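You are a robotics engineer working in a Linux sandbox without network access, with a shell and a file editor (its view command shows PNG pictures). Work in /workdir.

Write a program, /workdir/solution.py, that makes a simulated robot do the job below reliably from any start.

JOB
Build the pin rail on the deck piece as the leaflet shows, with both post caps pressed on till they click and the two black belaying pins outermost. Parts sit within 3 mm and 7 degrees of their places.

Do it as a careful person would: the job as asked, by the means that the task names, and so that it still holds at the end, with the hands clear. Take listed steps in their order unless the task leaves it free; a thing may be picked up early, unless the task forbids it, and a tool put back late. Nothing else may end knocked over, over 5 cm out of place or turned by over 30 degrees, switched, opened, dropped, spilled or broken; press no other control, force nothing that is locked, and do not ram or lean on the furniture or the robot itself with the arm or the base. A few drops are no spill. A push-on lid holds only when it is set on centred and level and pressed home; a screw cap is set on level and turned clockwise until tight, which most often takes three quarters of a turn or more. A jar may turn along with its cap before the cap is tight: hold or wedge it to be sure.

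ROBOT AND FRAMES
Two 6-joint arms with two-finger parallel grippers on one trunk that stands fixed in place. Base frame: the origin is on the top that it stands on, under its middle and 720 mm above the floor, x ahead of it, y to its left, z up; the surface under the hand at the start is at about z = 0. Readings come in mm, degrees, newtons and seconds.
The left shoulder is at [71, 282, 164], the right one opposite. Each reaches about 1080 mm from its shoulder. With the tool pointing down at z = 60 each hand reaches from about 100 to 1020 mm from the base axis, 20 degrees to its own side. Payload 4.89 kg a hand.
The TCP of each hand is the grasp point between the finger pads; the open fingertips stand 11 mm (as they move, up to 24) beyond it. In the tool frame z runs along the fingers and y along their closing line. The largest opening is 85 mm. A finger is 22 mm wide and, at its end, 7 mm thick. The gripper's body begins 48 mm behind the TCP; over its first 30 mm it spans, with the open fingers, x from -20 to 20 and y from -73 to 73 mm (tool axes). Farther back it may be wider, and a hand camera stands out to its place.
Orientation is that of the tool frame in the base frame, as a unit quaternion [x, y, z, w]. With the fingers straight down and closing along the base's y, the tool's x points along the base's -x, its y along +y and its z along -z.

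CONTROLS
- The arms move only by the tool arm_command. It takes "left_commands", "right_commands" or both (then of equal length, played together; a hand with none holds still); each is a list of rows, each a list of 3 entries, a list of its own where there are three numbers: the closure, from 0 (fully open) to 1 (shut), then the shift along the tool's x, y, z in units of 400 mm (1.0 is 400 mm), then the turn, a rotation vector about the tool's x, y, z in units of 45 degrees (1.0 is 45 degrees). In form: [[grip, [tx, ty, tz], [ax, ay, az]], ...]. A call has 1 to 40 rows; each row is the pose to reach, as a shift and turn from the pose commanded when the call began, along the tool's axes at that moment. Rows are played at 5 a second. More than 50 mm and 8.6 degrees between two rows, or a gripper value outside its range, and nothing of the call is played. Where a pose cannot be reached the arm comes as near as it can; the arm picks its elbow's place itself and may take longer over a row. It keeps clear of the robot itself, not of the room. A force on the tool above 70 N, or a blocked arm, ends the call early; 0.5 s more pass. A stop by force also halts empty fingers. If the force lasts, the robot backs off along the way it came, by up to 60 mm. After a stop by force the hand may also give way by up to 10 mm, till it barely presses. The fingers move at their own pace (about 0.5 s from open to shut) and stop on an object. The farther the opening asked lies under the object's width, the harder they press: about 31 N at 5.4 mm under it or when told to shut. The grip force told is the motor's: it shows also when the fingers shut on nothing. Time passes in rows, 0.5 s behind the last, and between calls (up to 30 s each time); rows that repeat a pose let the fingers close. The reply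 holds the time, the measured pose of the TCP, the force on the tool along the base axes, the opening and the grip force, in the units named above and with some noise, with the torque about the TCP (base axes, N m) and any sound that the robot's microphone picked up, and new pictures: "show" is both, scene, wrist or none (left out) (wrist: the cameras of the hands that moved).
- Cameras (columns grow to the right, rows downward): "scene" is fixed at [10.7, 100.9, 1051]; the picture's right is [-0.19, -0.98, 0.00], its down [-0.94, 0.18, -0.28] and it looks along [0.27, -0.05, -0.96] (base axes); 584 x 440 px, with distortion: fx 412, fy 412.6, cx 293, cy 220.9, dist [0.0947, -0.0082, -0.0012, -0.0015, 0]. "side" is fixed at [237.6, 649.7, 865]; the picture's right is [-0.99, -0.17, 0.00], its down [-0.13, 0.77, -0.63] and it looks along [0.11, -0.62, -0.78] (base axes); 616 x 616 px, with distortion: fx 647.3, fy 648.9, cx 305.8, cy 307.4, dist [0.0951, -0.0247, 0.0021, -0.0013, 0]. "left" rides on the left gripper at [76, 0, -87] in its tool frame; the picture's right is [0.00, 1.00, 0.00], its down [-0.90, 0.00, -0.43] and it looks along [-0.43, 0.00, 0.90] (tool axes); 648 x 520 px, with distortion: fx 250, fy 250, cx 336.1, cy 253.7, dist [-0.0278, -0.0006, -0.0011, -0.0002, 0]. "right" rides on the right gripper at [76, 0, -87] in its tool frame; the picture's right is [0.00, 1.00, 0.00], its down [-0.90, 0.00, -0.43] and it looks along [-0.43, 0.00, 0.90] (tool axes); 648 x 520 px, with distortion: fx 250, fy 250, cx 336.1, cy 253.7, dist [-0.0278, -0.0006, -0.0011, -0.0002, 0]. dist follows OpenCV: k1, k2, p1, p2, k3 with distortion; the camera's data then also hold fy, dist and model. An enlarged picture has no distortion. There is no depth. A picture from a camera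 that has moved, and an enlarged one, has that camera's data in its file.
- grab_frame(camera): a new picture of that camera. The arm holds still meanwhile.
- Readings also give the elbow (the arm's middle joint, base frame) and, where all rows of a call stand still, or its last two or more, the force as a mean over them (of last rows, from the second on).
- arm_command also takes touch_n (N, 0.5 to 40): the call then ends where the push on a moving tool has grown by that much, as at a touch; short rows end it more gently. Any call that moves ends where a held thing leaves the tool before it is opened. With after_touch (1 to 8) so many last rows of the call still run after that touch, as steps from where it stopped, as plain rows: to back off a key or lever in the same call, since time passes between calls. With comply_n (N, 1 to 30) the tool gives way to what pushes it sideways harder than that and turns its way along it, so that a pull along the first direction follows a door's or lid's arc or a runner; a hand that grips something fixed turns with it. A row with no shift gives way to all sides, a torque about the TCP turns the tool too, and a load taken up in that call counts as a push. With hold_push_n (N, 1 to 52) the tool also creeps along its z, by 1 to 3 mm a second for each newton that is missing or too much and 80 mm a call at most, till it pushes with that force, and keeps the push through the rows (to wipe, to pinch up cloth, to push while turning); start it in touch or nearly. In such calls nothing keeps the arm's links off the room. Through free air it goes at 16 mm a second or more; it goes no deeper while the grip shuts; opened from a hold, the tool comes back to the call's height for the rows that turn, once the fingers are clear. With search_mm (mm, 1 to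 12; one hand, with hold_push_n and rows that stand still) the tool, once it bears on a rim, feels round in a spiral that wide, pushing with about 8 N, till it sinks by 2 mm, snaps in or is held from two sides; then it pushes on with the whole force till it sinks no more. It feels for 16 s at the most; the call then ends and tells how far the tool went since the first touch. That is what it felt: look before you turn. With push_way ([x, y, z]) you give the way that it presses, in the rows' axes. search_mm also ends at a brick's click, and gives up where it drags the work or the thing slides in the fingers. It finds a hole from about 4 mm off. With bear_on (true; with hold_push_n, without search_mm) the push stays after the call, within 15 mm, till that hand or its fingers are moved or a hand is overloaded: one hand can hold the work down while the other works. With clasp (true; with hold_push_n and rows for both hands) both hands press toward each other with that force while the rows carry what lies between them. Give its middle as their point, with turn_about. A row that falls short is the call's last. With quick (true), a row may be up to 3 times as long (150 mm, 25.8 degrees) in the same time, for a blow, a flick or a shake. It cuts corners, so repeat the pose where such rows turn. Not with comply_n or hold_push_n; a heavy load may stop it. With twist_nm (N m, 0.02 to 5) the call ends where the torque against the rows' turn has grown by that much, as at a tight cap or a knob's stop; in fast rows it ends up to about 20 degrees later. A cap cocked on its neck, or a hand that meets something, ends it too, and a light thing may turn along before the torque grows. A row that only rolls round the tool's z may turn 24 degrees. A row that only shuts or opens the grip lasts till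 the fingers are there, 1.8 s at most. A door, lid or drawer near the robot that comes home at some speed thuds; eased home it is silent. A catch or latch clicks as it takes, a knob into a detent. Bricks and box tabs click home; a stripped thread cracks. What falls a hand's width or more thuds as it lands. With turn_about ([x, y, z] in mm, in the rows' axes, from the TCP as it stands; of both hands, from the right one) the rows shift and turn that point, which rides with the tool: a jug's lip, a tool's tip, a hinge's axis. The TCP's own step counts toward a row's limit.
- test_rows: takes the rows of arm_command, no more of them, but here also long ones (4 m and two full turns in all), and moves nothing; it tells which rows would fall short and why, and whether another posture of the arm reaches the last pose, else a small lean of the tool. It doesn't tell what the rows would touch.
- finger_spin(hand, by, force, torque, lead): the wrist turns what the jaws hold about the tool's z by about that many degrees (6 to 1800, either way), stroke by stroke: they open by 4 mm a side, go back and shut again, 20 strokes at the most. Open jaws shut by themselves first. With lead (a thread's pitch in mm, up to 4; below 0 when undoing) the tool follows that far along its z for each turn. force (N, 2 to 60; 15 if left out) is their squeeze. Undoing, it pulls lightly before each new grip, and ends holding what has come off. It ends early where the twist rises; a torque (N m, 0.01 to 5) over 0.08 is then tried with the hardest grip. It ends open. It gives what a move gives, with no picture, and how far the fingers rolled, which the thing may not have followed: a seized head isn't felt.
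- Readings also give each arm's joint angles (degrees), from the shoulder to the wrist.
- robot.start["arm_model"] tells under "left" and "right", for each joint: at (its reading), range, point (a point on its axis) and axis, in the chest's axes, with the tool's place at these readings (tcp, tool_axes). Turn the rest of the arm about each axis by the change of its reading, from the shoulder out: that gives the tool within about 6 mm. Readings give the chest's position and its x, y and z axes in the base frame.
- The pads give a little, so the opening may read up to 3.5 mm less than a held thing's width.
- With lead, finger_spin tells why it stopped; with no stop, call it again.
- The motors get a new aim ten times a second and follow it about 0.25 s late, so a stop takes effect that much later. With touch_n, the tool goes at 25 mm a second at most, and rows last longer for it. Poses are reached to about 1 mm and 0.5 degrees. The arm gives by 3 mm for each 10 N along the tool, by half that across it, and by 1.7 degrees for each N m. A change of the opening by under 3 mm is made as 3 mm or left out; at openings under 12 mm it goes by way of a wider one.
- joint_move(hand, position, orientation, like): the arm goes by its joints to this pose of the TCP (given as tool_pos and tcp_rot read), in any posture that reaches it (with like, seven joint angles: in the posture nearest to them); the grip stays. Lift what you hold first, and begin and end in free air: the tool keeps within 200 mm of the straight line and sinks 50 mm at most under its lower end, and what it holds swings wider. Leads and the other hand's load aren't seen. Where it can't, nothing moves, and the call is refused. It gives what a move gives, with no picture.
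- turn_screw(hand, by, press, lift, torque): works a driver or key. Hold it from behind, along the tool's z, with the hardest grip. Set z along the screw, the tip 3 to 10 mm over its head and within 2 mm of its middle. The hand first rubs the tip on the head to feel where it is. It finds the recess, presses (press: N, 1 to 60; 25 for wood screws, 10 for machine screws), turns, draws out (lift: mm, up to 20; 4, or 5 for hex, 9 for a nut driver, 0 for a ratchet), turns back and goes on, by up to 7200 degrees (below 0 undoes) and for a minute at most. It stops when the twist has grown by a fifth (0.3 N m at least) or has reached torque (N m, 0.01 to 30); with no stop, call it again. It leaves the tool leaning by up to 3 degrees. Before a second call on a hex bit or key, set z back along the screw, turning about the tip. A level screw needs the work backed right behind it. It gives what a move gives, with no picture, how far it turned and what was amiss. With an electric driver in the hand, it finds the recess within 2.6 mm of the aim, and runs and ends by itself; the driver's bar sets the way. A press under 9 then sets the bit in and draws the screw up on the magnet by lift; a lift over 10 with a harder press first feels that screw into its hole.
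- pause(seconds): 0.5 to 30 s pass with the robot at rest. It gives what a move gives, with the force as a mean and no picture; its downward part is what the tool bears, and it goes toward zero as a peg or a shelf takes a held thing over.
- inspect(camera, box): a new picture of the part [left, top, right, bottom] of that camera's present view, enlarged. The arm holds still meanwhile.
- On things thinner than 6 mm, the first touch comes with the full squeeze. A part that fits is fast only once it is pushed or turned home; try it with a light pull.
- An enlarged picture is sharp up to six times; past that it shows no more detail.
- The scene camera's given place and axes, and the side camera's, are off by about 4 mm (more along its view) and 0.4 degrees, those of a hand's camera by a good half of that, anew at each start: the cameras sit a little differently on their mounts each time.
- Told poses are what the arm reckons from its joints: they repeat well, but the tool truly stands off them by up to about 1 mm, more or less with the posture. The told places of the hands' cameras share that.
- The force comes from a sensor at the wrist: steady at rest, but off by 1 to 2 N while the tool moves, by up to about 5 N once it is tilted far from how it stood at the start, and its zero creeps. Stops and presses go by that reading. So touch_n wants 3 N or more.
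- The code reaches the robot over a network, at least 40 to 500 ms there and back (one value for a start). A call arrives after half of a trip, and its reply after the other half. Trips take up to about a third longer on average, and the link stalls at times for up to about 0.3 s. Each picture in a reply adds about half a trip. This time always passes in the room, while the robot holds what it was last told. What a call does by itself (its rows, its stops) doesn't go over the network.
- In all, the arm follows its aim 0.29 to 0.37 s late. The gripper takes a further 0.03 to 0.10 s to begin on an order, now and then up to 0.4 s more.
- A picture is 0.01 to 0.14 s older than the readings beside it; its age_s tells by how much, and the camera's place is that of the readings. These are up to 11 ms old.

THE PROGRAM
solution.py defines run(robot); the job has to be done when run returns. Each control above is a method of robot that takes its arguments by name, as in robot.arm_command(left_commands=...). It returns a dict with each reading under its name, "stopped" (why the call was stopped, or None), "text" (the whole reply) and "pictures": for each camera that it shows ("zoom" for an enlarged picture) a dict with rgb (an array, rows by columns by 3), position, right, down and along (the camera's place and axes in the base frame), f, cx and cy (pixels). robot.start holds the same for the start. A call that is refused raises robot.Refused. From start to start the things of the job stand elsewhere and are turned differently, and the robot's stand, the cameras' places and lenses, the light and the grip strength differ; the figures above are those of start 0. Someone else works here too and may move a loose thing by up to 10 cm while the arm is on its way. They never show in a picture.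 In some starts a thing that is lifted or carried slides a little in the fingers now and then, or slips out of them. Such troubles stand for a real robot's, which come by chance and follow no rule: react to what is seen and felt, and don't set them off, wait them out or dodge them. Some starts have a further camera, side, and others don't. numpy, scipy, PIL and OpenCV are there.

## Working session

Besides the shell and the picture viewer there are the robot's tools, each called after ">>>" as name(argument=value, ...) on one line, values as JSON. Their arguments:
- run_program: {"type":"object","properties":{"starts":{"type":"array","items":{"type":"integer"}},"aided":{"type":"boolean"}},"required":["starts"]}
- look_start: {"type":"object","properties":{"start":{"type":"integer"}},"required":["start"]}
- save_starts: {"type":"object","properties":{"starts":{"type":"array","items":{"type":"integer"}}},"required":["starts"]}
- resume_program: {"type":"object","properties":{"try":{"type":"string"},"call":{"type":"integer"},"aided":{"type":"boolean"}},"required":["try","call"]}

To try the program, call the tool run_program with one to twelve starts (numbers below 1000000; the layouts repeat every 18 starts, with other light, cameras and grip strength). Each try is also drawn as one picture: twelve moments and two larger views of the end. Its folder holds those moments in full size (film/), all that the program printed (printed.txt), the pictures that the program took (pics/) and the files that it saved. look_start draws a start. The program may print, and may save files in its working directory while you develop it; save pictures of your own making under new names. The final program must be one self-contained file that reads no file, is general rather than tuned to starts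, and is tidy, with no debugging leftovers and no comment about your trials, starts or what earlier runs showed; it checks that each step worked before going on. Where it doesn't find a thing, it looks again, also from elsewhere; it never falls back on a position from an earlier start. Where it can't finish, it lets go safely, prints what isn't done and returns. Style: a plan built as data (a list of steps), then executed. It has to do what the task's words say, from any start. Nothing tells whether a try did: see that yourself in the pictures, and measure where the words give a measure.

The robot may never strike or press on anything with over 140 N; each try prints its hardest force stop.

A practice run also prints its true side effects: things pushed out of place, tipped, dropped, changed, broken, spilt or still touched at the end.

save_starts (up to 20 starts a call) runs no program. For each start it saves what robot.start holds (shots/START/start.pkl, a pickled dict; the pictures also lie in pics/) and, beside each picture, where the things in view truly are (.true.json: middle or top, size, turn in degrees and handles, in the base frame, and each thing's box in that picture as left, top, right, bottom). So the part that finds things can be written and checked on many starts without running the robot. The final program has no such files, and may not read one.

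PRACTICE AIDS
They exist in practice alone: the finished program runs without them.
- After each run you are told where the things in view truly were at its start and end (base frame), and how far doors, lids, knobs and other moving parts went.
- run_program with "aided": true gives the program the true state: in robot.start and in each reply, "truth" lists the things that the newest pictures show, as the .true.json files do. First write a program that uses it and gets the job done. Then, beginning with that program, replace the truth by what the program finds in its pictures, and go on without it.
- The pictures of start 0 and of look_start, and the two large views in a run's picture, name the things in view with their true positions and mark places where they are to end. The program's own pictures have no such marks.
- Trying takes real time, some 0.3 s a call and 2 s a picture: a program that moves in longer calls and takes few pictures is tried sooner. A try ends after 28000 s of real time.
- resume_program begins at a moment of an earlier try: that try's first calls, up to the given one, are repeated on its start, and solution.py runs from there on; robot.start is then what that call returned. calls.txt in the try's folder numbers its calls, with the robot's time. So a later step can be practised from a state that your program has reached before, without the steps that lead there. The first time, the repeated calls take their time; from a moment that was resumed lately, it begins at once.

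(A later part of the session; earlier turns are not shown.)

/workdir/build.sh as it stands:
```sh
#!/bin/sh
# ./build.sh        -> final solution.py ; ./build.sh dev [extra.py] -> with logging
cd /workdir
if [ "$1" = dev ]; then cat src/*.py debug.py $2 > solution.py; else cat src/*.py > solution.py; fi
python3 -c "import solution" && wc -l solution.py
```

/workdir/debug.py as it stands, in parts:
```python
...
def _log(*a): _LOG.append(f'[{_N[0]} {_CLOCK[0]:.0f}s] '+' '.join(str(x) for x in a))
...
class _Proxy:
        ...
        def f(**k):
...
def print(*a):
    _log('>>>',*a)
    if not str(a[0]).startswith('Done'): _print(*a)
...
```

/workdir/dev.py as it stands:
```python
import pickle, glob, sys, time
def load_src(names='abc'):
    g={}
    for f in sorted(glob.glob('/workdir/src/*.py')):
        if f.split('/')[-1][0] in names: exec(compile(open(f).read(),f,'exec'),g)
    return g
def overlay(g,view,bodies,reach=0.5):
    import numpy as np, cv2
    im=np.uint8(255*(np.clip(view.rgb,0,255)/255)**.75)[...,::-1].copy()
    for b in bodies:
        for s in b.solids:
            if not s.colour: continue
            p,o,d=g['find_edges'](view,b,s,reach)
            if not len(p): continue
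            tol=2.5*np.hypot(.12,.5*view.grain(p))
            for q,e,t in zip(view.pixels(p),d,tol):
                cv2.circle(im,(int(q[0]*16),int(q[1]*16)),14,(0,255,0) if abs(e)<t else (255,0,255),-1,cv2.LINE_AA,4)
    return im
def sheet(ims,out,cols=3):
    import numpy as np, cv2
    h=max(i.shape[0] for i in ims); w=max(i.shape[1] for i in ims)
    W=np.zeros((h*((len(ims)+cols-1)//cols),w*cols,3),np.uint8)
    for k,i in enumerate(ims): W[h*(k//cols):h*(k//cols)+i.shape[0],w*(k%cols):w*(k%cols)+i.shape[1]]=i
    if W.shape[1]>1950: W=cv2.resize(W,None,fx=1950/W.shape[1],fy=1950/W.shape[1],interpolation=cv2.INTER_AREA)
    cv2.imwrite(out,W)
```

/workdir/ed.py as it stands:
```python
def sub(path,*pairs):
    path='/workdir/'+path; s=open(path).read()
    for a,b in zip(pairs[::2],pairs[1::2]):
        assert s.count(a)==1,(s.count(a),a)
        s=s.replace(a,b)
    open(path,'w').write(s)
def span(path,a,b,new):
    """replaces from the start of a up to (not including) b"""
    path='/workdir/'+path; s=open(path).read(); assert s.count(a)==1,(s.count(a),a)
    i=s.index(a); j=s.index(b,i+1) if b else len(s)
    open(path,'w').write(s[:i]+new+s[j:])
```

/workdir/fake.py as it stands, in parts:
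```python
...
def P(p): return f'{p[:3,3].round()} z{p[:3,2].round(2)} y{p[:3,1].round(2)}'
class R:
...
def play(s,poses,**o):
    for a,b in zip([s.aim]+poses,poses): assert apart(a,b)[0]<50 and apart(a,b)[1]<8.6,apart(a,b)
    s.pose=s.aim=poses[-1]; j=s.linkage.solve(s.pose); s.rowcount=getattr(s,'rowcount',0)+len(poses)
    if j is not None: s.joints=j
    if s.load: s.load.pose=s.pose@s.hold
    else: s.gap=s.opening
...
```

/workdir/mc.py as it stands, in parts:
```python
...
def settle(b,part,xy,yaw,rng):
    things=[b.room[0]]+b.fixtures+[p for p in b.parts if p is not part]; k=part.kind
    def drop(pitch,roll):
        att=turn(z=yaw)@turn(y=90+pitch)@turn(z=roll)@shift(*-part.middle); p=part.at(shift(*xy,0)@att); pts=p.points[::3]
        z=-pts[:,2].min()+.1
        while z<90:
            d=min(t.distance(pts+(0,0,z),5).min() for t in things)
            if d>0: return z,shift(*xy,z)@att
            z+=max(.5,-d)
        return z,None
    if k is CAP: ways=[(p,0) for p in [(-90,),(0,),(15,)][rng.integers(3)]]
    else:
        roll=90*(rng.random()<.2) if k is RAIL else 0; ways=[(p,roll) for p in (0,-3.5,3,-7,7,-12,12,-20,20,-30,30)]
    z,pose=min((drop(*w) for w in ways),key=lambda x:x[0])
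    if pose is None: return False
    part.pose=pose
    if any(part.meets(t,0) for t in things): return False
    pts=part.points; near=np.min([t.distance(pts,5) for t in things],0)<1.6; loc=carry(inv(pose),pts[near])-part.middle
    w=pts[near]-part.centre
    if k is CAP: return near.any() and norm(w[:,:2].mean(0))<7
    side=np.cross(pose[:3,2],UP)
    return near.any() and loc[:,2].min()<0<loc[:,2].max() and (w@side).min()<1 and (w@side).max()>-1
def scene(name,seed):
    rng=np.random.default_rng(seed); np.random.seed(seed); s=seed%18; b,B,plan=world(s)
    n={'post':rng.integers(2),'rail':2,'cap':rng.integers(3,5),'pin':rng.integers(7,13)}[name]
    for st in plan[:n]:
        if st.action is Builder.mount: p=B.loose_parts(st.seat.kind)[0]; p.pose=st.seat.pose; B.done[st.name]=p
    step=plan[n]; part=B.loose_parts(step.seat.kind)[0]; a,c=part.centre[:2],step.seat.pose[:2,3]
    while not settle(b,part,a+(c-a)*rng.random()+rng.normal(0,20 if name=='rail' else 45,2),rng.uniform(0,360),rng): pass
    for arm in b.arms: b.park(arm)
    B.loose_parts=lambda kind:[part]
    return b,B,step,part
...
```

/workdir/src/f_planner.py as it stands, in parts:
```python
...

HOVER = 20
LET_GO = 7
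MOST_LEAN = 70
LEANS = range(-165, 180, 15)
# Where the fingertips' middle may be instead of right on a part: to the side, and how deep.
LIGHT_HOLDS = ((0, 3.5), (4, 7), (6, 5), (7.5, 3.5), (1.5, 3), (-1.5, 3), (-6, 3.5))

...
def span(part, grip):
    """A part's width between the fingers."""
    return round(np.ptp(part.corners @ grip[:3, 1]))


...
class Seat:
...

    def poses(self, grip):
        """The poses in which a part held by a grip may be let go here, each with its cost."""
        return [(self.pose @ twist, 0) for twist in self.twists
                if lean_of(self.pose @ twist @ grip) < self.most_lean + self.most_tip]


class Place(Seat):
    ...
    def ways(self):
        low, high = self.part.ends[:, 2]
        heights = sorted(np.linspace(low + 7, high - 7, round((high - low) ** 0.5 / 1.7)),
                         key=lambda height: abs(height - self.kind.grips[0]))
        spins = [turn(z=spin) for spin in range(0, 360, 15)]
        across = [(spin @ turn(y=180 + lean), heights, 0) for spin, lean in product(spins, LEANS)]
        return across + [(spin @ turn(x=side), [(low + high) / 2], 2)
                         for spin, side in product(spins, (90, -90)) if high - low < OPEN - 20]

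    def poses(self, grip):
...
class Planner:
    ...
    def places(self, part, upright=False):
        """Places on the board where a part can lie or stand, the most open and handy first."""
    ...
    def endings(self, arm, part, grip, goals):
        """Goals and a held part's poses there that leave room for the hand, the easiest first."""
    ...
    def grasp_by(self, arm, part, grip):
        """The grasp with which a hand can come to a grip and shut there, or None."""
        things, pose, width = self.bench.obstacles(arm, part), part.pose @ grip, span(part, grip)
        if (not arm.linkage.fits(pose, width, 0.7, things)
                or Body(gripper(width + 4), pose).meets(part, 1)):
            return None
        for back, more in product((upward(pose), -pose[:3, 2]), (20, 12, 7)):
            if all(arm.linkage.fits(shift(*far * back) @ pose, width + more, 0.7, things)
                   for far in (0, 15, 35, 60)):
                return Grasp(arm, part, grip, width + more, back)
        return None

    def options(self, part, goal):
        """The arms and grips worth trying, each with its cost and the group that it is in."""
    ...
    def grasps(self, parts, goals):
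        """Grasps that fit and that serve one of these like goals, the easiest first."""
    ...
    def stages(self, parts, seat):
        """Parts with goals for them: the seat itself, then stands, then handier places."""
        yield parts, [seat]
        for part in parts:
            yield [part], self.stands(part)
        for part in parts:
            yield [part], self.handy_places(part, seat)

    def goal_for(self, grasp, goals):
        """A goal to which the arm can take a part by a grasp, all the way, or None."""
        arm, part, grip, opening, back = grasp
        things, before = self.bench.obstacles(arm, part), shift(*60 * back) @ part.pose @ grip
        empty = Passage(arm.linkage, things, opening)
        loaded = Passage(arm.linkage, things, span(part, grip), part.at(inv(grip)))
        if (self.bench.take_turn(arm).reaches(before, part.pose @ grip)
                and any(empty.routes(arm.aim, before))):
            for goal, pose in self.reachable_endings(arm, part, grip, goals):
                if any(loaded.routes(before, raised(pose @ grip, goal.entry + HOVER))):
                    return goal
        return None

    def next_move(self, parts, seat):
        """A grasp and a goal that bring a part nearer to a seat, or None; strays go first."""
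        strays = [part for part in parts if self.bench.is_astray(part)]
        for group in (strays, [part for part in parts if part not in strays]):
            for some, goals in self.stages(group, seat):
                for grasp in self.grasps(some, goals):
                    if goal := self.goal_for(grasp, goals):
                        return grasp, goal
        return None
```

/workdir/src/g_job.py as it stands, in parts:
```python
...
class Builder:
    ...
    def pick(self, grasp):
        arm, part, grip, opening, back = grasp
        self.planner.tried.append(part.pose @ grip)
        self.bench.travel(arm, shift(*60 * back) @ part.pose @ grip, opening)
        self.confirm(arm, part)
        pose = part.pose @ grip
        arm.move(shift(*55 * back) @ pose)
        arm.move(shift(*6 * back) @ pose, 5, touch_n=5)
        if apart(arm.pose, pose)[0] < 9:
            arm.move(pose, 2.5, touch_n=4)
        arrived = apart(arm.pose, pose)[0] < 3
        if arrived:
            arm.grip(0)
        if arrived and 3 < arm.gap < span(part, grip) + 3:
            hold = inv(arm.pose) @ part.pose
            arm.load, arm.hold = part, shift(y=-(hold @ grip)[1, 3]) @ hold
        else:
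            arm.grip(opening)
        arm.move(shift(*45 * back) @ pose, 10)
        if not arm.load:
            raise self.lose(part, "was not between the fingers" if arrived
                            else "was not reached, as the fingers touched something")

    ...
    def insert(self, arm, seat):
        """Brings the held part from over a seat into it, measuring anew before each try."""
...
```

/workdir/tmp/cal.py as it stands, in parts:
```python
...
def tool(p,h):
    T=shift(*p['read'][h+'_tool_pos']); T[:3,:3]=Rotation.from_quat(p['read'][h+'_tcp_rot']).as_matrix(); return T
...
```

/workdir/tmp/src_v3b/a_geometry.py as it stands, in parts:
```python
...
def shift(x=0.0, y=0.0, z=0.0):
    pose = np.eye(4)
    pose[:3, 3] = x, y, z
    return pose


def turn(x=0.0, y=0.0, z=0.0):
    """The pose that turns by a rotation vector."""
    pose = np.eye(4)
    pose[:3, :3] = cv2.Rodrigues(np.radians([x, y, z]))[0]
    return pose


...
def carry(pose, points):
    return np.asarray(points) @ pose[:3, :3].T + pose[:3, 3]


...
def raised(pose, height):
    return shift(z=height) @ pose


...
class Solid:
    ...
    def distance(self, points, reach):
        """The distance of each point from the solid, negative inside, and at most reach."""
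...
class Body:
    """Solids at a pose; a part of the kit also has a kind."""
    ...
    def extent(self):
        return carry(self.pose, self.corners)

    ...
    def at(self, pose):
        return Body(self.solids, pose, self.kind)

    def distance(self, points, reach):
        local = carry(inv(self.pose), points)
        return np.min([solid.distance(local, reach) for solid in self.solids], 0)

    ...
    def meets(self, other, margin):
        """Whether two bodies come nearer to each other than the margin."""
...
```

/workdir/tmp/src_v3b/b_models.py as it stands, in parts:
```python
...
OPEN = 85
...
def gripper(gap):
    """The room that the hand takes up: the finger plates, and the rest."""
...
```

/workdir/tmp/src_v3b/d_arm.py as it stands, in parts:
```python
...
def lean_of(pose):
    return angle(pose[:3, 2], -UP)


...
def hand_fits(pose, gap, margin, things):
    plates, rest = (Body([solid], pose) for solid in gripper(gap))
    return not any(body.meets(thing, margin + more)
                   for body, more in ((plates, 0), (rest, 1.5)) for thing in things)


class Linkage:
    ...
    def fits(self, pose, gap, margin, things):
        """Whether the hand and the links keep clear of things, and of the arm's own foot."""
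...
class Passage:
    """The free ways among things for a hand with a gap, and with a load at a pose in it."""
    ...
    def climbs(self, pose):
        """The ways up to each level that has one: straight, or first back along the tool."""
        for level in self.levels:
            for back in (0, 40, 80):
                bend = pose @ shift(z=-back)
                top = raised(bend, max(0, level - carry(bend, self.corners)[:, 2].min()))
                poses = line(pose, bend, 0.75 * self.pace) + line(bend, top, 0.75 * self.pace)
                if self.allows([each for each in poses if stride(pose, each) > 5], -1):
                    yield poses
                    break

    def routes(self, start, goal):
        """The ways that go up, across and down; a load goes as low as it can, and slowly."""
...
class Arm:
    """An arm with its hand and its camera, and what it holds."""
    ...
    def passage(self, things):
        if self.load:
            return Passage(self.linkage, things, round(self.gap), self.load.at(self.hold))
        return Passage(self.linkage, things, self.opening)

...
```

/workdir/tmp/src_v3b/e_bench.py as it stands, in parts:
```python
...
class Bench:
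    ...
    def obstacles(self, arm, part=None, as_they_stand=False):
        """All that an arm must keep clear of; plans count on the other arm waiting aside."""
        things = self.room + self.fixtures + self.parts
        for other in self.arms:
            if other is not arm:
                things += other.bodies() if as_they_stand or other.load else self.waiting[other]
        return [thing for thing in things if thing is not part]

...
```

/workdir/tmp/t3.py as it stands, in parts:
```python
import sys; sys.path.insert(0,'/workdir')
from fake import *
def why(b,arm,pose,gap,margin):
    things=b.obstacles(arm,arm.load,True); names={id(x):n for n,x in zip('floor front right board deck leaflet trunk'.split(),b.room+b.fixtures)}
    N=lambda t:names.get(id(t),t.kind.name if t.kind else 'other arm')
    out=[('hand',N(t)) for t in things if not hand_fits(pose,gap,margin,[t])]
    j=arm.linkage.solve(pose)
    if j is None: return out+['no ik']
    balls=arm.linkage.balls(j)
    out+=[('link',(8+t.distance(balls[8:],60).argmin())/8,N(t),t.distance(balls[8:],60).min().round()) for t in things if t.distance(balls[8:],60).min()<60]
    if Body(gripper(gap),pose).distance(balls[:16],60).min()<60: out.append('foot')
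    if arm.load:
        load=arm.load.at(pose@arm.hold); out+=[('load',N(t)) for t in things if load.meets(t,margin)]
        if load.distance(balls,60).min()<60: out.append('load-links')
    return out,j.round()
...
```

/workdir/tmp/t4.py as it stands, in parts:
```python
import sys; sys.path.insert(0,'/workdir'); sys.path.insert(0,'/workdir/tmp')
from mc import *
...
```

```bash
cd /workdir && cat > tmp/t5.py <<'E'
import sys; sys.path.insert(0,'/workdir'); sys.path.insert(0,'/workdir/tmp')
from mc import *
from t3 import why
b,B,step,part=scene(sys.argv[1],int(sys.argv[2])); pl=B.planner
print(P(part.pose),part.extent.min(0),part.extent.max(0))
t=time.time()
for some,goals in pl.stages([part],step.seat):
  print('stage',len(goals),round(time.time()-t),flush=True)
  for grasp in islice(pl.grasps(some,goals),3):
    arm,part,grip,opening,back=grasp; things,before=b.obstacles(arm,part),shift(*60*back)@part.pose@grip
    e=Passage(arm.linkage,things,opening); l=Passage(arm.linkage,things,span(part,grip),part.at(inv(grip)))
    goal,pose=next(pl.endings(arm,part,grip,goals)); end=raised(pose@grip,goal.entry+HOVER)
    print(arm.name,P(before),'->',P(end),'empty',any(e.routes(arm.aim,before)),'ups',len(list(l.climbs(before))),'downs',len(list(l.climbs(end))),'route',any(l.routes(before,end)),round(time.time()-t),flush=True)
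E
timeout 200 python3 tmp/t5.py rail 103 | cut -c1-230 & timeout 200 python3 tmp/t5.py cap 139 > tmp/m2.txt; wait; cut -c1-230 tmp/m2.txt
```

```text
[155.  63.  29.] z[0.8 0.6 0.1] y[-0.6  0.8  0. ] [ 52.5 -18.5   7.9] [256.7 145.   51. ]
stage 1 0
right [153.  62. 108.] z[ 0.1  0.1 -1. ] y[-0.6  0.8  0. ] -> [280.  50. 168.] z[ 0.  0. -1.] y[-1.  0.  0.] empty True ups 1 downs 5 route False 1
right [167.  73. 110.] z[ 0.1  0.1 -1. ] y[-0.6  0.8  0. ] -> [280.  32. 168.] z[ 0.  0. -1.] y[1. 0. 0.] empty True ups 1 downs 5 route False 3
right [139.  51. 106.] z[ 0.1  0.1 -1. ] y[-0.6  0.8  0. ] -> [280.  32. 168.] z[ 0.  0. -1.] y[-1.  0.  0.] empty True ups 1 downs 5 route False 4
stage 0 4
stage 4 4
right [153.  62. 108.] z[ 0.1  0.1 -1. ] y[-0.6  0.8  0. ] -> [205.  50.  75.] z[ 0.  0. -1.] y[1. 0. 0.] empty True ups 1 downs 5 route False 6
right [157.  65. 108.] z[-0.1 -0.1 -1. ] y[-0.6  0.8  0. ] -> [205.  53.  85.] z[-0.  -0.2 -1. ] y[-1.  0.  0.] empty True ups 1 downs 5 route False 8
right [134.  48. 105.] z[-0.1 -0.1 -1. ] y[-0.6  0.8  0. ] -> [370.  25.  82.] z[-0.  -0.2 -1. ] y[-1.  0.  0.] empty True ups 1 downs 5 route False 9
[166. 184.  20.] z[0.8 0.5 0. ] y[-0.5  0.8  0. ] [161.2 175.6   9.5] [188.9 201.3  29.5]
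stage 1 0
stage 6 0
left [181. 193.  98.] z[-0.4 -0.3 -0.9] y[-0.5  0.8  0. ] -> [192.  58.  76.] z[ 0.6 -0.3 -0.8] y[0.5 0.9 0. ] empty True ups 5 downs 5 route True 2
right [181. 193.  98.] z[-0.4 -0.3 -0.9] y[-0.5  0.8  0. ] -> [197.  63.  76.] z[ 0.3 -0.6 -0.8] y[0.9 0.5 0. ] empty True ups 5 downs 5 route True 5
left [181. 193.  99.] z[-0.2 -0.1 -1. ] y[-0.5  0.8  0. ] -> [191.  58.  76.] z[ 0.7 -0.4 -0.6] y[0.5 0.9 0. ] empty True ups 5 downs 5 route True 7
stage 12 16
left [172. 188. 100.] z[ 0.  0. -1.] y[-0.5  0.8  0. ] -> [366.  -1.  79.] z[ 0.  0. -1.] y[0.7 0.7 0. ] empty True ups 5 downs 5 route True 17
left [177. 190. 100.] z[ 0.  0. -1.] y[-0.5  0.8  0. ] -> [370.  -5.  79.] z[ 0.  0. -1.] y[0.7 0.7 0. ] empty True ups 5 downs 5 route True 19
left [181. 193. 100.] z[ 0.  0. -1.] y[-0.5  0.8  0. ] -> [374.  -1.  79.] z[-0. -0. -1.] y[-0.7  0.7  0. ] empty True ups 5 downs 5 route True 20
```

```bash
cd /workdir && python3 - <<'E'
from ed import *
sub('src/d_arm.py','''        """The ways up to each level that has one: straight, or first back along the tool."""
        for level in self.levels:
            for back in (0, 40, 80):
                bend = pose @ shift(z=-back)
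''','''        """The ways up to each level: straight, or first back along the tool or off the trunk."""
        bends = [pose @ shift(z=-back) for back in (0, 40, 80)] + [shift(x=60) @ pose]
        for level in self.levels:
            for bend in bends:
''')
sub('src/f_planner.py','HOVER = 20\n','HOVER = 20\nLIFT = 45\n',
'''            if all(arm.linkage.fits(shift(*far * back) @ pose, width + more, 0.7, things)
                   for far in (0, 15, 35, 60)):
''','''            lifted = part.at(shift(*LIFT * back) @ part.pose)
            if (all(arm.linkage.fits(shift(*far * back) @ pose, width + more, 0.7, things)
                    for far in (0, 15, 35, 60))
                    and not any(lifted.meets(thing, 0) for thing in things)):
''',
'''        things, before = self.bench.obstacles(arm, part), shift(*60 * back) @ part.pose @ grip
''','''        things = self.bench.obstacles(arm, part)
        before, after = (shift(*far * back) @ part.pose @ grip for far in (60, LIFT))
''','loaded.routes(before,','loaded.routes(after,',
'for grasp in self.grasps(some, goals):','for grasp in islice(self.grasps(some, goals), 40):')
sub('src/g_job.py','shift(*45 * back)','shift(*LIFT * back)')
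sub('mc.py',"'pin':rng.integers(7,13)","'pin':rng.integers(11,13)")
E
cat > mcs.sh <<'E'
cat tmp/m1.txt tmp/m2.txt | awk '{n[$1]++} /FAIL/{f[$1]++} END{for(k in n) print k,n[k],"failed",f[k]+0}'
cat tmp/m1.txt tmp/m2.txt | awk '!/ ok /|| $4+0>45' | sed 's/  */ /g; s/ low-\?[0-9]*//g; s/->place\( lean[0-9]*\)\? \[[^]]*\]/->P/g; s/lies where no hand can take it/NOGRASP/' | cut -c1-150
E
(timeout 570 python3 mc.py pin $(seq 100 190) > tmp/m1.txt 2>&1 & timeout 570 python3 mc.py rail $(seq 103 190) > tmp/m2.txt 2>&1; wait); sh mcs.sh
```

```text
rail 88 failed 0
pin 41 failed 9
pin 101 L11 6s FAIL the black pin NOGRASP [56. 63. 15.] z[0.2 1. 0.1] 
pin 102 L12 7s FAIL the black pin NOGRASP [ 61. -50. 15.] z[0. 1. 0.1] 
pin 103 L13 48s ok [ -1. -87. 54.] z[ 0.7 0.5 -0.5] pin r lean68 ->P pin r lean45 ->holder lean45 help90/0.0 pin l ->seat
pin 106 L16 93s ok [-25. -54. 41.] z[0.9 0.3 0.2] pin l lean27 ->P pin l ->P pin l lean30 ->holder lean60 help117/0.0 pin r ->seat
pin 111 L3 9s FAIL the black pin NOGRASP [ 2. -71. 41.] z[0.8 0.6 0.1] 
pin 113 L5 6s FAIL the black pin NOGRASP [ -45. -142. 15.] z[ 1. -0. 0.1] 
pin 129 L3 9s FAIL the wooden pin NOGRASP [-5. 47. 41.] z[ 0.3 -1. 0.1] 
pin 132 L6 8s FAIL the wooden pin NOGRASP [ 9. 37. 41.] z[-0.8 -0.6 0.1] 
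pin 133 L7 8s FAIL the wooden pin NOGRASP [-14. -31. 41.] z[0.1 1. 0.1] 
pin 134 L8 8s FAIL the wooden pin NOGRASP [ 7. -54. 41.] z[-0.6 0.8 0.1] 
pin 137 L11 6s FAIL the wooden pin NOGRASP [ -3. -141. 15.] z[-1. 0.1 0.1] 
rail 103 L13 68s ok [-125. 13. 29.] z[0.8 0.6 0.1] rail r lean17 ->P rail r ->seat
```

```bash
cd /workdir && python3 - <<'E'
from ed import *
sub('src/f_planner.py','LIGHT_HOLDS = ((0, 3.5), (4, 7), (6, 5), (7.5, 3.5), (1.5, 3), (-1.5, 3), (-6, 3.5))','LIGHT_HOLDS = ((0, 3.5), (4, 7), (6, 5), (7.5, 3.5), (1.5, 3), (-1.5, 3), (-6, 3.5), (8, 2.5),\n               (0, 2))')
span('src/f_planner.py','        across = [(spin @ turn(y=180 + lean), heights, 0)','    def poses(self, grip):\n        part, results','''        across = [(spin @ turn(x=skew) @ turn(y=180 + lean), heights, abs(skew) / 6)
                  for spin, skew, lean in product(spins, (0, 25, -25), LEANS)]
        by_the_ends = [(spin @ turn(x=side), [(low + high) / 2], 2)
                       for spin, side in product(spins, (90, -90)) if high - low < OPEN - 20]
        return across + by_the_ends

''')
sub('mc.py',"for p in (0,-3.5,3,-7,7,-12,12,-20,20,-30,30)]","for p in (0,-1.4,-3.5,3,-7,7,-12,12,-20,20,-30,30)]",
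"    z,pose=min((drop(*w) for w in ways),key=lambda x:x[0])","    com=part.middle+(0,0,10*('pin' in k.name))\n    z,pose=min((drop(*w) for w in ways),key=lambda x:99 if x[1] is None else carry(x[1],com)[2])",
"pts[near])-part.middle","pts[near])-com")
E
(timeout 570 python3 mc.py pin $(seq 100 2 190) > tmp/m1.txt 2>&1 & timeout 570 python3 mc.py pin $(seq 101 2 190) > tmp/m2.txt 2>&1; wait); sh mcs.sh
```

```text
pin 71 failed 8
pin 134 L8 22s FAIL the wooden pin NOGRASP [ 7. -54. 41.] z[-0.6 0.8 0. ] 
pin 166 L4 23s FAIL the wooden pin NOGRASP [ 1. -9. 41.] z[-0.5 -0.9 0. ] 
pin 172 L10 23s FAIL the black pin NOGRASP [-6. 21. 41.] z[-0.7 0.7 0. ] 
pin 101 L11 14s FAIL the black pin NOGRASP [56. 63. 15.] z[0.2 1. 0. ] 
pin 129 L3 25s FAIL the wooden pin NOGRASP [-5. 47. 41.] z[ 0.3 -1. 0. ] 
pin 137 L11 13s FAIL the wooden pin NOGRASP [ -3. -141. 15.] z[-1. 0.1 0. ] 
pin 147 L3 22s FAIL the wooden pin NOGRASP [ 5. -54. 41.] z[-0.2 1. 0. ] 
pin 155 L11 12s FAIL the black pin NOGRASP [ 46. -39. 15.] z[-0.2 -1. 0. ] 
pin 165 L3 51s ok [-20. 57. 41.] z[0.7 0.7 0. ] pin r lean30 ->P pin r lean30 ->holder lean60 help89/0.2 pin l ->seat
```

```bash
cd /workdir && cat > tmp/t4.py <<'E'
import sys; sys.path.insert(0,'/workdir'); sys.path.insert(0,'/workdir/tmp')
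from mc import *
from t3 import why
for seed in map(int,sys.argv[2:]):
    b,B,step,part=scene(sys.argv[1],seed); pl=B.planner; goals=pl.places(part)[:12]; things=b.obstacles(b.arms[0],part)
    names={id(x):n for n,x in zip('floor front right board deck leaflet trunk'.split(),b.room+b.fixtures)}
    print('==',seed,(part.centre-b.deck.pose[:3,3]*(1,1,0)).round(),part.pose[:3,2].round(2),'deck',b.deck.pose[:2,3]); R=[]
    for cost,(arm,_,n,rank),grip in pl.options(part,goals[0]):
        if arm is b.arms[1]: continue
        pose=part.pose@grip; w=span(part,grip)+7; H=Body(gripper(w),pose)
        if H.extent[:,2].min()<part.extent[:,2].min() or not hand_fits(pose,w,-4,things): continue
        d={names.get(id(t),t.kind.name if t.kind else 'arm')+str(k):round(min(t.distance(H.points,9).min(),H.distance(t.points,9).min()),1).item() for k,t in enumerate(things)}
        R.append((min(d.values()),round(lean_of(pose)),w,{k:v for k,v in d.items() if v<2.2},[a.linkage.fits(pose,w,-4,things) for a in b.arms]))
    for r in sorted(R,key=lambda r:sum(2.2-v for v in r[3].values()))[:3]: print(r)
E
(python3 tmp/t4.py pin 101 137 155 > tmp/m1.txt 2>&1 & python3 tmp/t4.py pin 166 147 172 > tmp/m2.txt 2>&1; wait); cat tmp/m1.txt tmp/m2.txt | cut -c1-200
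```

```text
== 101 [56. 63. 15.] [0.2 1.  0. ] deck [330.   0.]
(2.0, 15, 68, {'board3': 2.0}, [True, False])
(2.0, 15, 68, {'board3': 2.0}, [True, False])
(1.9, 1, 68, {'rail14': 1.9}, [False, False])
== 137 [  -3. -141.   15.] [-1.   0.1  0. ] deck [330.   0.]
(0.4, 30, 68, {'deck4': 0.4}, [True, False])
(0.4, 30, 68, {'deck4': 0.4}, [True, False])
(0.5, 45, 68, {'board3': 2.0, 'deck4': 0.5}, [True, False])
== 155 [ 46. -39.  15.] [-0.2 -1.   0. ] deck [330.   0.]
(-4.0, 60, 68, {'board3': 2.1, 'deck4': -4.0, 'leaflet5': -1.9}, [False, False])
== 166 [ 1. -9. 41.] [-0.5 -0.9  0. ] deck [330.   0.]
(1.2, 61, 38, {'deck4': 1.6, 'rail14': 1.2}, [True, False])
(0.7, 61, 38, {'deck4': 0.7, 'rail14': 1.3}, [True, False])
(-1.8, 60, 68, {'deck4': 2.1, 'rail14': -1.8}, [False, False])
== 147 [  5. -54.  41.] [-0.2  1.   0. ] deck [230.   0.]
(1.5, 61, 38, {'deck4': 1.6, 'post7': 1.5, 'rail14': 1.8}, [False, False])
(0.7, 61, 38, {'deck4': 0.7, 'post7': 1.3, 'rail14': 2.0}, [False, False])
(-3.1, 60, 68, {'deck4': 2.1, 'post7': -3.1}, [True, False])
== 172 [-6. 21. 41.] [-0.7  0.7  0. ] deck [330. 100.]
(2.4, 44, 38, {}, [True, False])
(2.8, 59, 38, {}, [False, False])
(2.5, 59, 38, {}, [False, False])
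```

```bash
cd /workdir && cat > x_drop.py <<'E'


# ======== development only: lets go of parts on the way
_go=Arm.go; _PLAN={}; _RNG=[]
def _dropping(s,goal,things):
    if not _RNG:
        _RNG.append(np.random.default_rng(int(s.frame['rgb'].sum())))
        for k in _RNG[0].choice(['post','post','rail','cap','wooden pin','wooden pin','black pin'],3,replace=False): _PLAN[k]=_PLAN.get(k,0)+1
    if s.load and _PLAN.get(s.load.kind.name) and _RNG[0].random()<.7:
        route=next(filter(s.can_follow,islice(s.passage(things).routes(s.aim,goal),8)),None)
        if route:
            _PLAN[s.load.kind.name]-=1; s.play(route[:1+int(len(route)*_RNG[0].uniform(.1,.9))])
            _log('>>> INJECT',s.load.kind.name,s.load.centre); load,s.load=s.load,None; s.grip(40); s.load=load; s.grip(0)
    _go(s,goal,things)
Arm.go=_dropping
E
./build.sh dev x_drop.py; (python3 fake.py n 0 3 > tmp/f1.txt 2>&1 &  python3 fake.py n 5 17 > tmp/f2.txt 2>&1; wait); cat tmp/f1.txt tmp/f2.txt | sed -E 's/(pin|post) [rl] low-?[0-9]+ ->seat \| ?//g' | cut -c1-250
```

```text
2021 solution.py
/workdir/src/b_models.py:95: RuntimeWarning: invalid value encountered in sqrt
  return np.sqrt(57.15 ** 2 - (gap / 2 - 5.2) ** 2) - 32.8
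0 33s rows 1285 rail l lean4 low-7 ->place [80.  0.] rail l low-5 ->seat | cap l low-10 ->seat | cap l low-11 ->seat | | | 
3 30s rows 1224 rail l low-5 ->seat | cap l low-10 ->seat | cap l low-10 ->seat | | | pin l lean15 low6 ->seat lean15 help75/0.0 (9s) | 
5 42s rows 1370 rail l lean8 low-8 ->seat | cap l low-10 ->seat | cap l low-3 ->place [-45. 220.] cap l lean30 low-8 ->place lean39 [ 80. 110.] cap l low-10 ->seat (21s) | | | 
/workdir/src/b_models.py:95: RuntimeWarning: invalid value encountered in sqrt
  return np.sqrt(57.15 ** 2 - (gap / 2 - 5.2) ** 2) - 32.8
17 31s rows 1295 rail l lean8 low-8 ->place [80.  0.] rail l low-5 ->seat | cap l low-10 ->seat | cap l lean15 low-10 ->seat lean15 help77/0.2 | | | 
```

>>> run_program(starts=[36,37,39,43,48,49,53,46], aided=true)

```text
start 36: the program ran to its end; ended at 778 s after 468 calls; force stops 0; side effects: none; picture: runs/020_start36/film.png
truly, at the start (base frame, mm): bitt post middle [390.0, 175.0, 60.0], turned -90.0 degrees; bitt post middle [390.0, 230.0, 60.0], turned -90.0 degrees; pin rail middle [199.0, 226.0, 13.0], turned -105.0 degrees; iron belaying pin middle [395.0, -230.0, 40.0], turned -90.0 degrees; wooden belaying pin middle [395.0, -175.0, 40.0], turned -90.0 degrees; wooden belaying pin middle [330.0, -175.0, 40.0], turned -90.0 degrees; wooden belaying pin middle [330.0, -230.0, 40.0], turned -90.0 degrees; wooden belaying pin middle [265.0, -230.0, 40.0], turned -90.0 degrees; iron belaying pin middle [265.0, -175.0, 40.0], turned -90.0 degrees; post cap middle [313.0, 272.0, 12.0], turned -152.0 degrees; post cap middle [450.0, 243.0, 21.0], turned 130.0 degrees; pin rail leaflet middle [593.0, 20.0, 133.0], turned -90.0 degrees; deck piece middle [330.0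, 0.0, 22.0], turned -90.0 degrees; pin rail board middle [340.0, 0.0, 16.0], turned -90.0 degrees
truly, at the end (base frame, mm): bitt post middle [330.0, 104.0, 71.0], turned -90.0 degrees; bitt post middle [330.0, -104.0, 71.0], turned -90.0 degrees; pin rail middle [330.0, 0.0, 107.0], turned -90.0 degrees; iron belaying pin middle [330.0, -70.0, 113.0], turned -30.0 degrees; wooden belaying pin middle [330.0, -42.0, 113.0], turned -150.0 degrees; wooden belaying pin middle [330.0, 14.0, 113.0], turned -90.0 degrees; wooden belaying pin middle [330.0, -14.0, 113.0], turned -150.0 degrees; wooden belaying pin middle [331.0, 42.0, 113.0], turned -150.0 degrees; iron belaying pin middle [331.0, 70.0, 113.0], turned -30.0 degrees; post cap middle [330.0, 104.0, 126.0], turned 119.0 degrees; post cap middle [330.0, -104.0, 126.0], turned 119.0 degrees
Trouble with 'set the right post': the post slipped out of the fingers
solution.py:308: RuntimeWarning: invalid value encountered in sqrt
  return np.sqrt(57.15 ** 2 - (gap / 2 - 5.2) ** 2) - 32.8
Trouble with 'lay the rail': the rail slipped out of the fingers
Trouble with 'set the right cap': the cap is not to be seen where it was
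Trouble with 'set the right cap': the cap slipped out of the fingers
The pin rail is built.

start 37: the program ran to its end; ended at 708 s after 395 calls; force stops 0; side effects: none; picture: runs/020_start37/film.png
truly, at the start (base frame, mm): bitt post middle [390.0, 125.0, 60.0], turned -90.0 degrees; bitt post middle [390.0, 180.0, 60.0], turned -90.0 degrees; pin rail middle [243.0, -50.0, 16.0], turned -90.0 degrees; iron belaying pin middle [395.0, -280.0, 40.0], turned -90.0 degrees; wooden belaying pin middle [395.0, -225.0, 40.0], turned -90.0 degrees; wooden belaying pin middle [330.0, -225.0, 40.0], turned -90.0 degrees; wooden belaying pin middle [330.0, -280.0, 40.0], turned -90.0 degrees; wooden belaying pin middle [265.0, -280.0, 40.0], turned -90.0 degrees; iron belaying pin middle [265.0, -225.0, 40.0], turned -90.0 degrees; post cap middle [432.0, 176.0, 21.0], turned 145.0 degrees; post cap middle [256.0, 125.0, 21.0], turned 5.0 degrees; pin rail leaflet middle [593.0, -31.0, 133.0], turned -87.0 degrees; deck piece middle [330.0, -50.0, 22.0], turned -90.0 degrees; pin rail board middle [340.0, -50.0, 16.0], turned -90.0 degrees
truly, at the end (base frame, mm): bitt post middle [331.0, -154.0, 71.0], turned -90.0 degrees; bitt post middle [331.0, 54.0, 71.0], turned -90.0 degrees; pin rail middle [331.0, -50.0, 107.0], turned -90.0 degrees; iron belaying pin middle [331.0, -120.0, 113.0], turned -150.0 degrees; wooden belaying pin middle [331.0, -92.0, 113.0], turned -30.0 degrees; wooden belaying pin middle [331.0, -8.0, 113.0], turned -91.0 degrees; wooden belaying pin middle [331.0, -64.0, 113.0], turned -150.0 degrees; wooden belaying pin middle [331.0, -36.0, 113.0], turned -30.0 degrees; iron belaying pin middle [331.0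, 20.0, 113.0], turned -150.0 degrees; post cap middle [331.0, -154.0, 126.0], turned 149.0 degrees; post cap middle [331.0, 54.0, 126.0], turned 2.0 degrees; pin rail leaflet middle [593.0, -31.0, 133.0], turned -87.0 degrees
Trouble with 'lay the rail': the rail slipped out of the fingers
The pin rail is built.

start 39: the program ran to its end; ended at 951 s after 485 calls; force stops 0; side effects: none; picture: runs/020_start39/film.png
truly, at the start (base frame, mm): bitt post middle [290.0, 175.0, 60.0], turned -90.0 degrees; bitt post middle [290.0, 230.0, 60.0], turned -90.0 degrees; pin rail middle [141.0, 90.0, 16.0], turned 88.0 degrees; iron belaying pin middle [295.0, -230.0, 40.0], turned -90.0 degrees; wooden belaying pin middle [295.0, -175.0, 40.0], turned -90.0 degrees; wooden belaying pin middle [230.0, -175.0, 40.0], turned -90.0 degrees; wooden belaying pin middle [230.0, -230.0, 40.0], turned -90.0 degrees; wooden belaying pin middle [165.0, -230.0, 40.0], turned -90.0 degrees; iron belaying pin middle [165.0, -175.0, 40.0], turned -90.0 degrees; post cap middle [225.0, 190.0, 21.0], turned 137.0 degrees; post cap middle [251.0, 274.0, 12.0], turned -141.0 degrees; pin rail leaflet middle [531.0, -27.0, 133.0], turned -91.0 degrees; deck piece middle [230.0, 0.0, 22.0], turned -90.0 degrees; pin rail board middle [240.0, 0.0, 16.0], turned -90.0 degrees
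truly, at the end (base frame, mm): bitt post middle [230.0, -104.0, 71.0], turned -90.0 degrees; bitt post middle [230.0, 104.0, 71.0], turned -90.0 degrees; pin rail middle [231.0, 0.0, 107.0], turned 90.0 degrees; iron belaying pin middle [231.0, 70.0, 113.0], turned -30.0 degrees; wooden belaying pin middle [231.0, -42.0, 113.0], turned -135.0 degrees; wooden belaying pin middle [230.0, -13.0, 113.0], turned -90.0 degrees; wooden belaying pin middle [231.0, 14.0, 113.0], turned -120.0 degrees; wooden belaying pin middle [231.0, 42.0, 113.0], turned -150.0 degrees; iron belaying pin middle [230.0, -70.0, 113.0], turned -31.0 degrees; post cap middle [230.0, -104.0, 126.0], turned 135.0 degrees; post cap middle [230.0, 104.0, 126.0], turned 58.0 degrees; pin rail leaflet middle [531.0, -27.0, 133.0], turned -91.0 degrees
Trouble with 'set the right post': the post slipped out of the fingers
Trouble with 'set the left cap': the cap slipped out of the fingers
Trouble with 'set a wooden pin in hole 2': the wooden pin slipped out of the fingers
The pin rail is built.

start 43: the program ran to its end; ended at 1313 s after 660 calls; force stops 0; side effects: none; picture: runs/020_start43/film.png
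truly, at the start (base frame, mm): bitt post middle [390.0, 275.0, 60.0], turned -90.0 degrees; bitt post middle [390.0, 330.0, 60.0], turned -90.0 degrees; pin rail middle [247.0, 309.0, 16.0], turned 89.0 degrees; iron belaying pin middle [395.0, -130.0, 40.0], turned -90.0 degrees; wooden belaying pin middle [395.0, -75.0, 40.0], turned -90.0 degrees; wooden belaying pin middle [330.0, -75.0, 40.0], turned -90.0 degrees; wooden belaying pin middle [330.0, -130.0, 40.0], turned -90.0 degrees; wooden belaying pin middle [265.0, -130.0, 40.0], turned -90.0 degrees; iron belaying pin middle [265.0, -75.0, 40.0], turned -90.0 degrees; post cap middle [300.0, 275.0, 21.0], turned -90.0 degrees; post cap middle [307.0, 392.0, 9.0], turned -124.0 degrees; pin rail leaflet middle [612.0, 137.0, 133.0], turned -90.0 degrees; deck piece middle [330.0, 100.0, 22.0], turned -90.0 degrees; pin rail board middle [340.0, 100.0, 16.0], turned -90.0 degrees
truly, at the end (base frame, mm): bitt post middle [332.0, -2.0, 71.0], turned -90.0 degrees; bitt post middle [331.0, 206.0, 71.0], turned -90.0 degrees; pin rail middle [332.0, 102.0, 107.0], turned 90.0 degrees; iron belaying pin middle [332.0, 32.0, 113.0], turned -150.0 degrees; wooden belaying pin middle [332.0, 60.0, 113.0], turned 15.0 degrees; wooden belaying pin middle [331.0, 116.0, 113.0], turned -79.0 degrees; wooden belaying pin middle [332.0, 88.0, 113.0], turned -150.0 degrees; wooden belaying pin middle [331.0, 144.0, 113.0], turned -30.0 degrees; iron belaying pin middle [331.0, 172.0, 113.0], turned -166.0 degrees; post cap middle [332.0, -2.0, 126.0], turned -60.0 degrees; post cap middle [331.0, 206.0, 126.0], turned 119.0 degrees; pin rail leaflet middle [615.0, 137.0, 133.0], turned -89.0 degrees
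Trouble with 'set the left cap': the left arm did not arrive (None)
Trouble with 'set the left cap': the cap slipped out of the fingers
Trouble with 'set a black pin in hole 1': the black pin slipped out of the fingers
Trouble with 'set a wooden pin in hole 2': the wooden pin slipped out of the fingers
The pin rail is built.

start 48: the program ran to its end; ended at 50 s after 34 calls; force stops 0; side effects: none; picture: runs/020_start48/film.png
truly, at the start (base frame, mm): bitt post middle [340.0, 125.0, 60.0], turned -90.0 degrees; bitt post middle [340.0, 180.0, 60.0], turned -90.0 degrees; pin rail middle [155.0, -32.0, 15.0], turned -116.0 degrees; iron belaying pin middle [345.0, -280.0, 40.0], turned -90.0 degrees; wooden belaying pin middle [345.0, -225.0, 40.0], turned -90.0 degrees; wooden belaying pin middle [280.0, -225.0, 40.0], turned -90.0 degrees; wooden belaying pin middle [280.0, -280.0, 40.0], turned -90.0 degrees; wooden belaying pin middle [215.0, -280.0, 40.0], turned -90.0 degrees; iron belaying pin middle [215.0, -225.0, 40.0], turned -90.0 degrees; post cap middle [169.0, 204.0, 21.0], turned -120.0 degrees; post cap middle [153.0, 161.0, 12.0], turned 95.0 degrees; pin rail leaflet middle [575.0, -56.0, 133.0], turned -90.0 degrees; deck piece middle [280.0, -50.0, 22.0], turned -90.0 degrees; pin rail board middle [290.0, -50.0, 16.0], turned -90.0 degrees
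truly, at the end (base frame, mm): bitt post middle [340.0, 125.0, 60.0], turned -90.0 degrees; bitt post middle [340.0, 180.0, 60.0], turned -90.0 degrees; pin rail middle [155.0, -32.0, 15.0], turned -116.0 degrees; iron belaying pin middle [345.0, -280.0, 40.0], turned -90.0 degrees; wooden belaying pin middle [345.0, -225.0, 40.0], turned -90.0 degrees; wooden belaying pin middle [280.0, -225.0, 40.0], turned -90.0 degrees; wooden belaying pin middle [280.0, -280.0, 40.0], turned -90.0 degrees; wooden belaying pin middle [215.0, -280.0, 40.0], turned -90.0 degrees; iron belaying pin middle [215.0, -225.0, 40.0], turned -90.0 degrees; post cap middle [169.0, 204.0, 21.0], turned -120.0 degrees; post cap middle [153.0, 161.0, 12.0], turned 95.0 degrees; pin rail leaflet middle [575.0, -56.0, 133.0], turned -90.0 degrees
Stopping: the board and the leaflet are not to be seen
Not done: set the right post, set the left post, lay the rail, set the right cap, set the left cap, press the right cap, press the left cap, set a black pin in hole 1, set a wooden pin in hole 2, set a wooden pin in hole 3, set a wooden pin in hole 4, set a wooden pin in hole 5, set a black pin in hole 6

start 49: the program ran to its end; ended at 1013 s after 561 calls; force stops 0; side effects: none; picture: runs/020_start49/film.png
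truly, at the start (base frame, mm): bitt post middle [340.0, 225.0, 60.0], turned -90.0 degrees; bitt post middle [340.0, 280.0, 60.0], turned -90.0 degrees; pin rail middle [156.0, 40.0, 15.0], turned -61.0 degrees; iron belaying pin middle [345.0, -180.0, 40.0], turned -90.0 degrees; wooden belaying pin middle [345.0, -125.0, 40.0], turned -90.0 degrees; wooden belaying pin middle [280.0, -125.0, 40.0], turned -90.0 degrees; wooden belaying pin middle [280.0, -180.0, 40.0], turned -90.0 degrees; wooden belaying pin middle [215.0, -180.0, 40.0], turned -90.0 degrees; iron belaying pin middle [215.0, -125.0, 40.0], turned -90.0 degrees; post cap middle [209.0, 207.0, 21.0], turned -34.0 degrees; post cap middle [260.0, 221.0, 21.0], turned -177.0 degrees; pin rail leaflet middle [554.0, -16.0, 133.0], turned -86.0 degrees
truly, at the end (base frame, mm): bitt post middle [280.0, -55.0, 71.0], turned -90.0 degrees; bitt post middle [280.0, 153.0, 71.0], turned -90.0 degrees; pin rail middle [281.0, 49.0, 107.0], turned 90.0 degrees; iron belaying pin middle [281.0, 119.0, 113.0], turned 135.0 degrees; wooden belaying pin middle [281.0, 7.0, 113.0], turned -29.0 degrees; wooden belaying pin middle [281.0, 35.0, 113.0], turned -90.0 degrees; wooden belaying pin middle [281.0, 91.0, 113.0], turned -30.0 degrees; wooden belaying pin middle [281.0, 63.0, 113.0], turned -149.0 degrees; iron belaying pin middle [281.0, -21.0, 113.0], turned -30.0 degrees; post cap middle [280.0, -55.0, 126.0], turned -31.0 degrees; post cap middle [280.0, 153.0, 126.0], turned -150.0 degrees; pin rail leaflet middle [554.0, -16.0, 133.0], turned -86.0 degrees
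Trouble with 'set the right post': the post slipped out of the fingers
Trouble with 'lay the rail': the rail slipped out of the fingers
solution.py:308: RuntimeWarning: invalid value encountered in sqrt
  return np.sqrt(57.15 ** 2 - (gap / 2 - 5.2) ** 2) - 32.8
Trouble with 'set a black pin in hole 6': the black pin slipped out of the fingers
The pin rail is built.

start 53: the program ran to its end; ended at 267 s after 154 calls; force stops 0; side effects: none; picture: runs/020_start53/film.png
truly, at the start (base frame, mm): bitt post middle [290.0, 225.0, 60.0], turned -90.0 degrees; bitt post middle [290.0, 280.0, 60.0], turned -90.0 degrees; pin rail middle [101.0, 43.0, 11.0], turned 89.0 degrees; iron belaying pin middle [295.0, -180.0, 40.0], turned -90.0 degrees; wooden belaying pin middle [295.0, -125.0, 40.0], turned -90.0 degrees; wooden belaying pin middle [230.0, -125.0, 40.0], turned -90.0 degrees; wooden belaying pin middle [230.0, -180.0, 40.0], turned -90.0 degrees; wooden belaying pin middle [165.0, -180.0, 40.0], turned -90.0 degrees; iron belaying pin middle [165.0, -125.0, 40.0], turned -90.0 degrees; post cap middle [249.0, 307.0, 21.0], turned -45.0 degrees; post cap middle [116.0, 216.0, 21.0], turned 102.0 degrees; pin rail leaflet middle [505.0, 73.0, 133.0], turned -92.0 degrees
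truly, at the end (base frame, mm): bitt post middle [230.0, -54.0, 71.0], turned -90.0 degrees; bitt post middle [230.0, 154.0, 71.0], turned -90.0 degrees; pin rail middle [172.0, 49.0, 16.0], turned 91.0 degrees; iron belaying pin middle [295.0, -180.0, 40.0], turned -90.0 degrees; wooden belaying pin middle [295.0, -125.0, 40.0], turned -90.0 degrees; wooden belaying pin middle [230.0, -125.0, 40.0], turned -90.0 degrees; wooden belaying pin middle [230.0, -180.0, 40.0], turned -90.0 degrees; wooden belaying pin middle [165.0, -180.0, 40.0], turned -90.0 degrees; iron belaying pin middle [165.0, -125.0, 40.0], turned -90.0 degrees; post cap middle [249.0, 307.0, 21.0], turned -45.0 degrees; post cap middle [116.0, 216.0, 21.0], turned 102.0 degrees; deck piece middle [230.0, 50.0, 22.0], turned -90.0 degrees; pin rail board middle [240.0, 50.0, 16.0], turned -90.0 degrees; pin rail leaflet middle [505.0, 73.0, 133.0], turned -92.0 degrees
Trouble with 'set the right post': the post slipped out of the fingers
Trouble with 'lay the rail': the rail slipped out of the fingers
solution.py:308: RuntimeWarning: invalid value encountered in sqrt
  return np.sqrt(57.15 ** 2 - (gap / 2 - 5.2) ** 2) - 32.8
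fits(pose, width, 0.7, things)
            ~~~~~~~~~~~~~~~~^^^^^^^^^^^^^^^^^^^^^^^^^^
  File "solution.py", line 830, in fits
    joints = self.solve(pose) if hand_fits(pose, gap, margin, things) else None
                                 ~~~~~~~~~^^^^^^^^^^^^^^^^^^^^^^^^^^^
  File "solution.py", line 767, in hand_fits
    plates, rest = (Body([solid], pose) for solid in gripper(gap))
                                                     ~~~~~~~^^^^^
  File "solution.py", line 332, in gripper
    return [Solid([plate, plate * (1, -1, 1)], None, 2.5),
            ~~~~~^^^^^^^^^^^^^^^^^^^^^^^^^^^^^^^^^^^^^^^^
  File "solution.py", line 121, in __init__
    hull = ConvexHull(piece)
  File "scipy/spatial/_qhull.pyx", line 2492, in scipy.spatial._qhull.ConvexHull.__init__
  File "scipy/spatial/_qhull.pyx", line 284, in scipy.spatial._qhull._Qhull.__init__
ValueError: Points cannot contain NaN

start 46: the program ran to its end; ended at 664 s after 413 calls; force stops 0; side effects: none; picture: runs/020_start46/film.png
truly, at the start (base frame, mm): bitt post middle [390.0, 275.0, 60.0], turned -90.0 degrees; bitt post middle [390.0, 330.0, 60.0], turned -90.0 degrees; pin rail middle [213.0, 97.0, 16.0], turned -64.0 degrees; iron belaying pin middle [395.0, -130.0, 40.0], turned -90.0 degrees; wooden belaying pin middle [395.0, -75.0, 40.0], turned -90.0 degrees; wooden belaying pin middle [330.0, -75.0, 40.0], turned -90.0 degrees; wooden belaying pin middle [330.0, -130.0, 40.0], turned -90.0 degrees; wooden belaying pin middle [265.0, -130.0, 40.0], turned -90.0 degrees; iron belaying pin middle [265.0, -75.0, 40.0], turned -90.0 degrees; post cap middle [229.0, 244.0, 21.0], turned 15.0 degrees; post cap middle [250.0, 308.0, 21.0], turned 99.0 degrees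; pin rail leaflet middle [620.0, 157.0, 133.0], turned -90.0 degrees; deck piece middle [330.0, 100.0, 22.0], turned -90.0 degrees; pin rail board middle [340.0, 100.0, 16.0], turned -90.0 degrees
truly, at the end (base frame, mm): bitt post middle [330.0, -4.0, 71.0], turned -90.0 degrees; bitt post middle [330.0, 204.0, 71.0], turned -90.0 degrees; pin rail middle [330.0, 101.0, 107.0], turned -90.0 degrees; iron belaying pin middle [330.0, 171.0, 113.0], turned -150.0 degrees; wooden belaying pin middle [331.0, 58.0, 113.0], turned -135.0 degrees; wooden belaying pin middle [331.0, 87.0, 113.0], turned -90.0 degrees; wooden belaying pin middle [330.0, 142.0, 113.0], turned -30.0 degrees; wooden belaying pin middle [330.0, 115.0, 113.0], turned -31.0 degrees; iron belaying pin middle [330.0, 30.0, 113.0], turned 145.0 degrees; post cap middle [330.0, -4.0, 126.0], turned 15.0 degrees; post cap middle [330.0, 204.0, 126.0], turned 105.0 degrees; pin rail leaflet middle [620.0, 157.0, 133.0], turned -90.0 degrees
Trouble with 'set the right cap': the cap slipped out of the fingers
Trouble with 'set a black pin in hole 1': the black pin slipped out of the fingers
Trouble with 'set a wooden pin in hole 2': the wooden pin slipped out of the fingers
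The pin rail is built.
```

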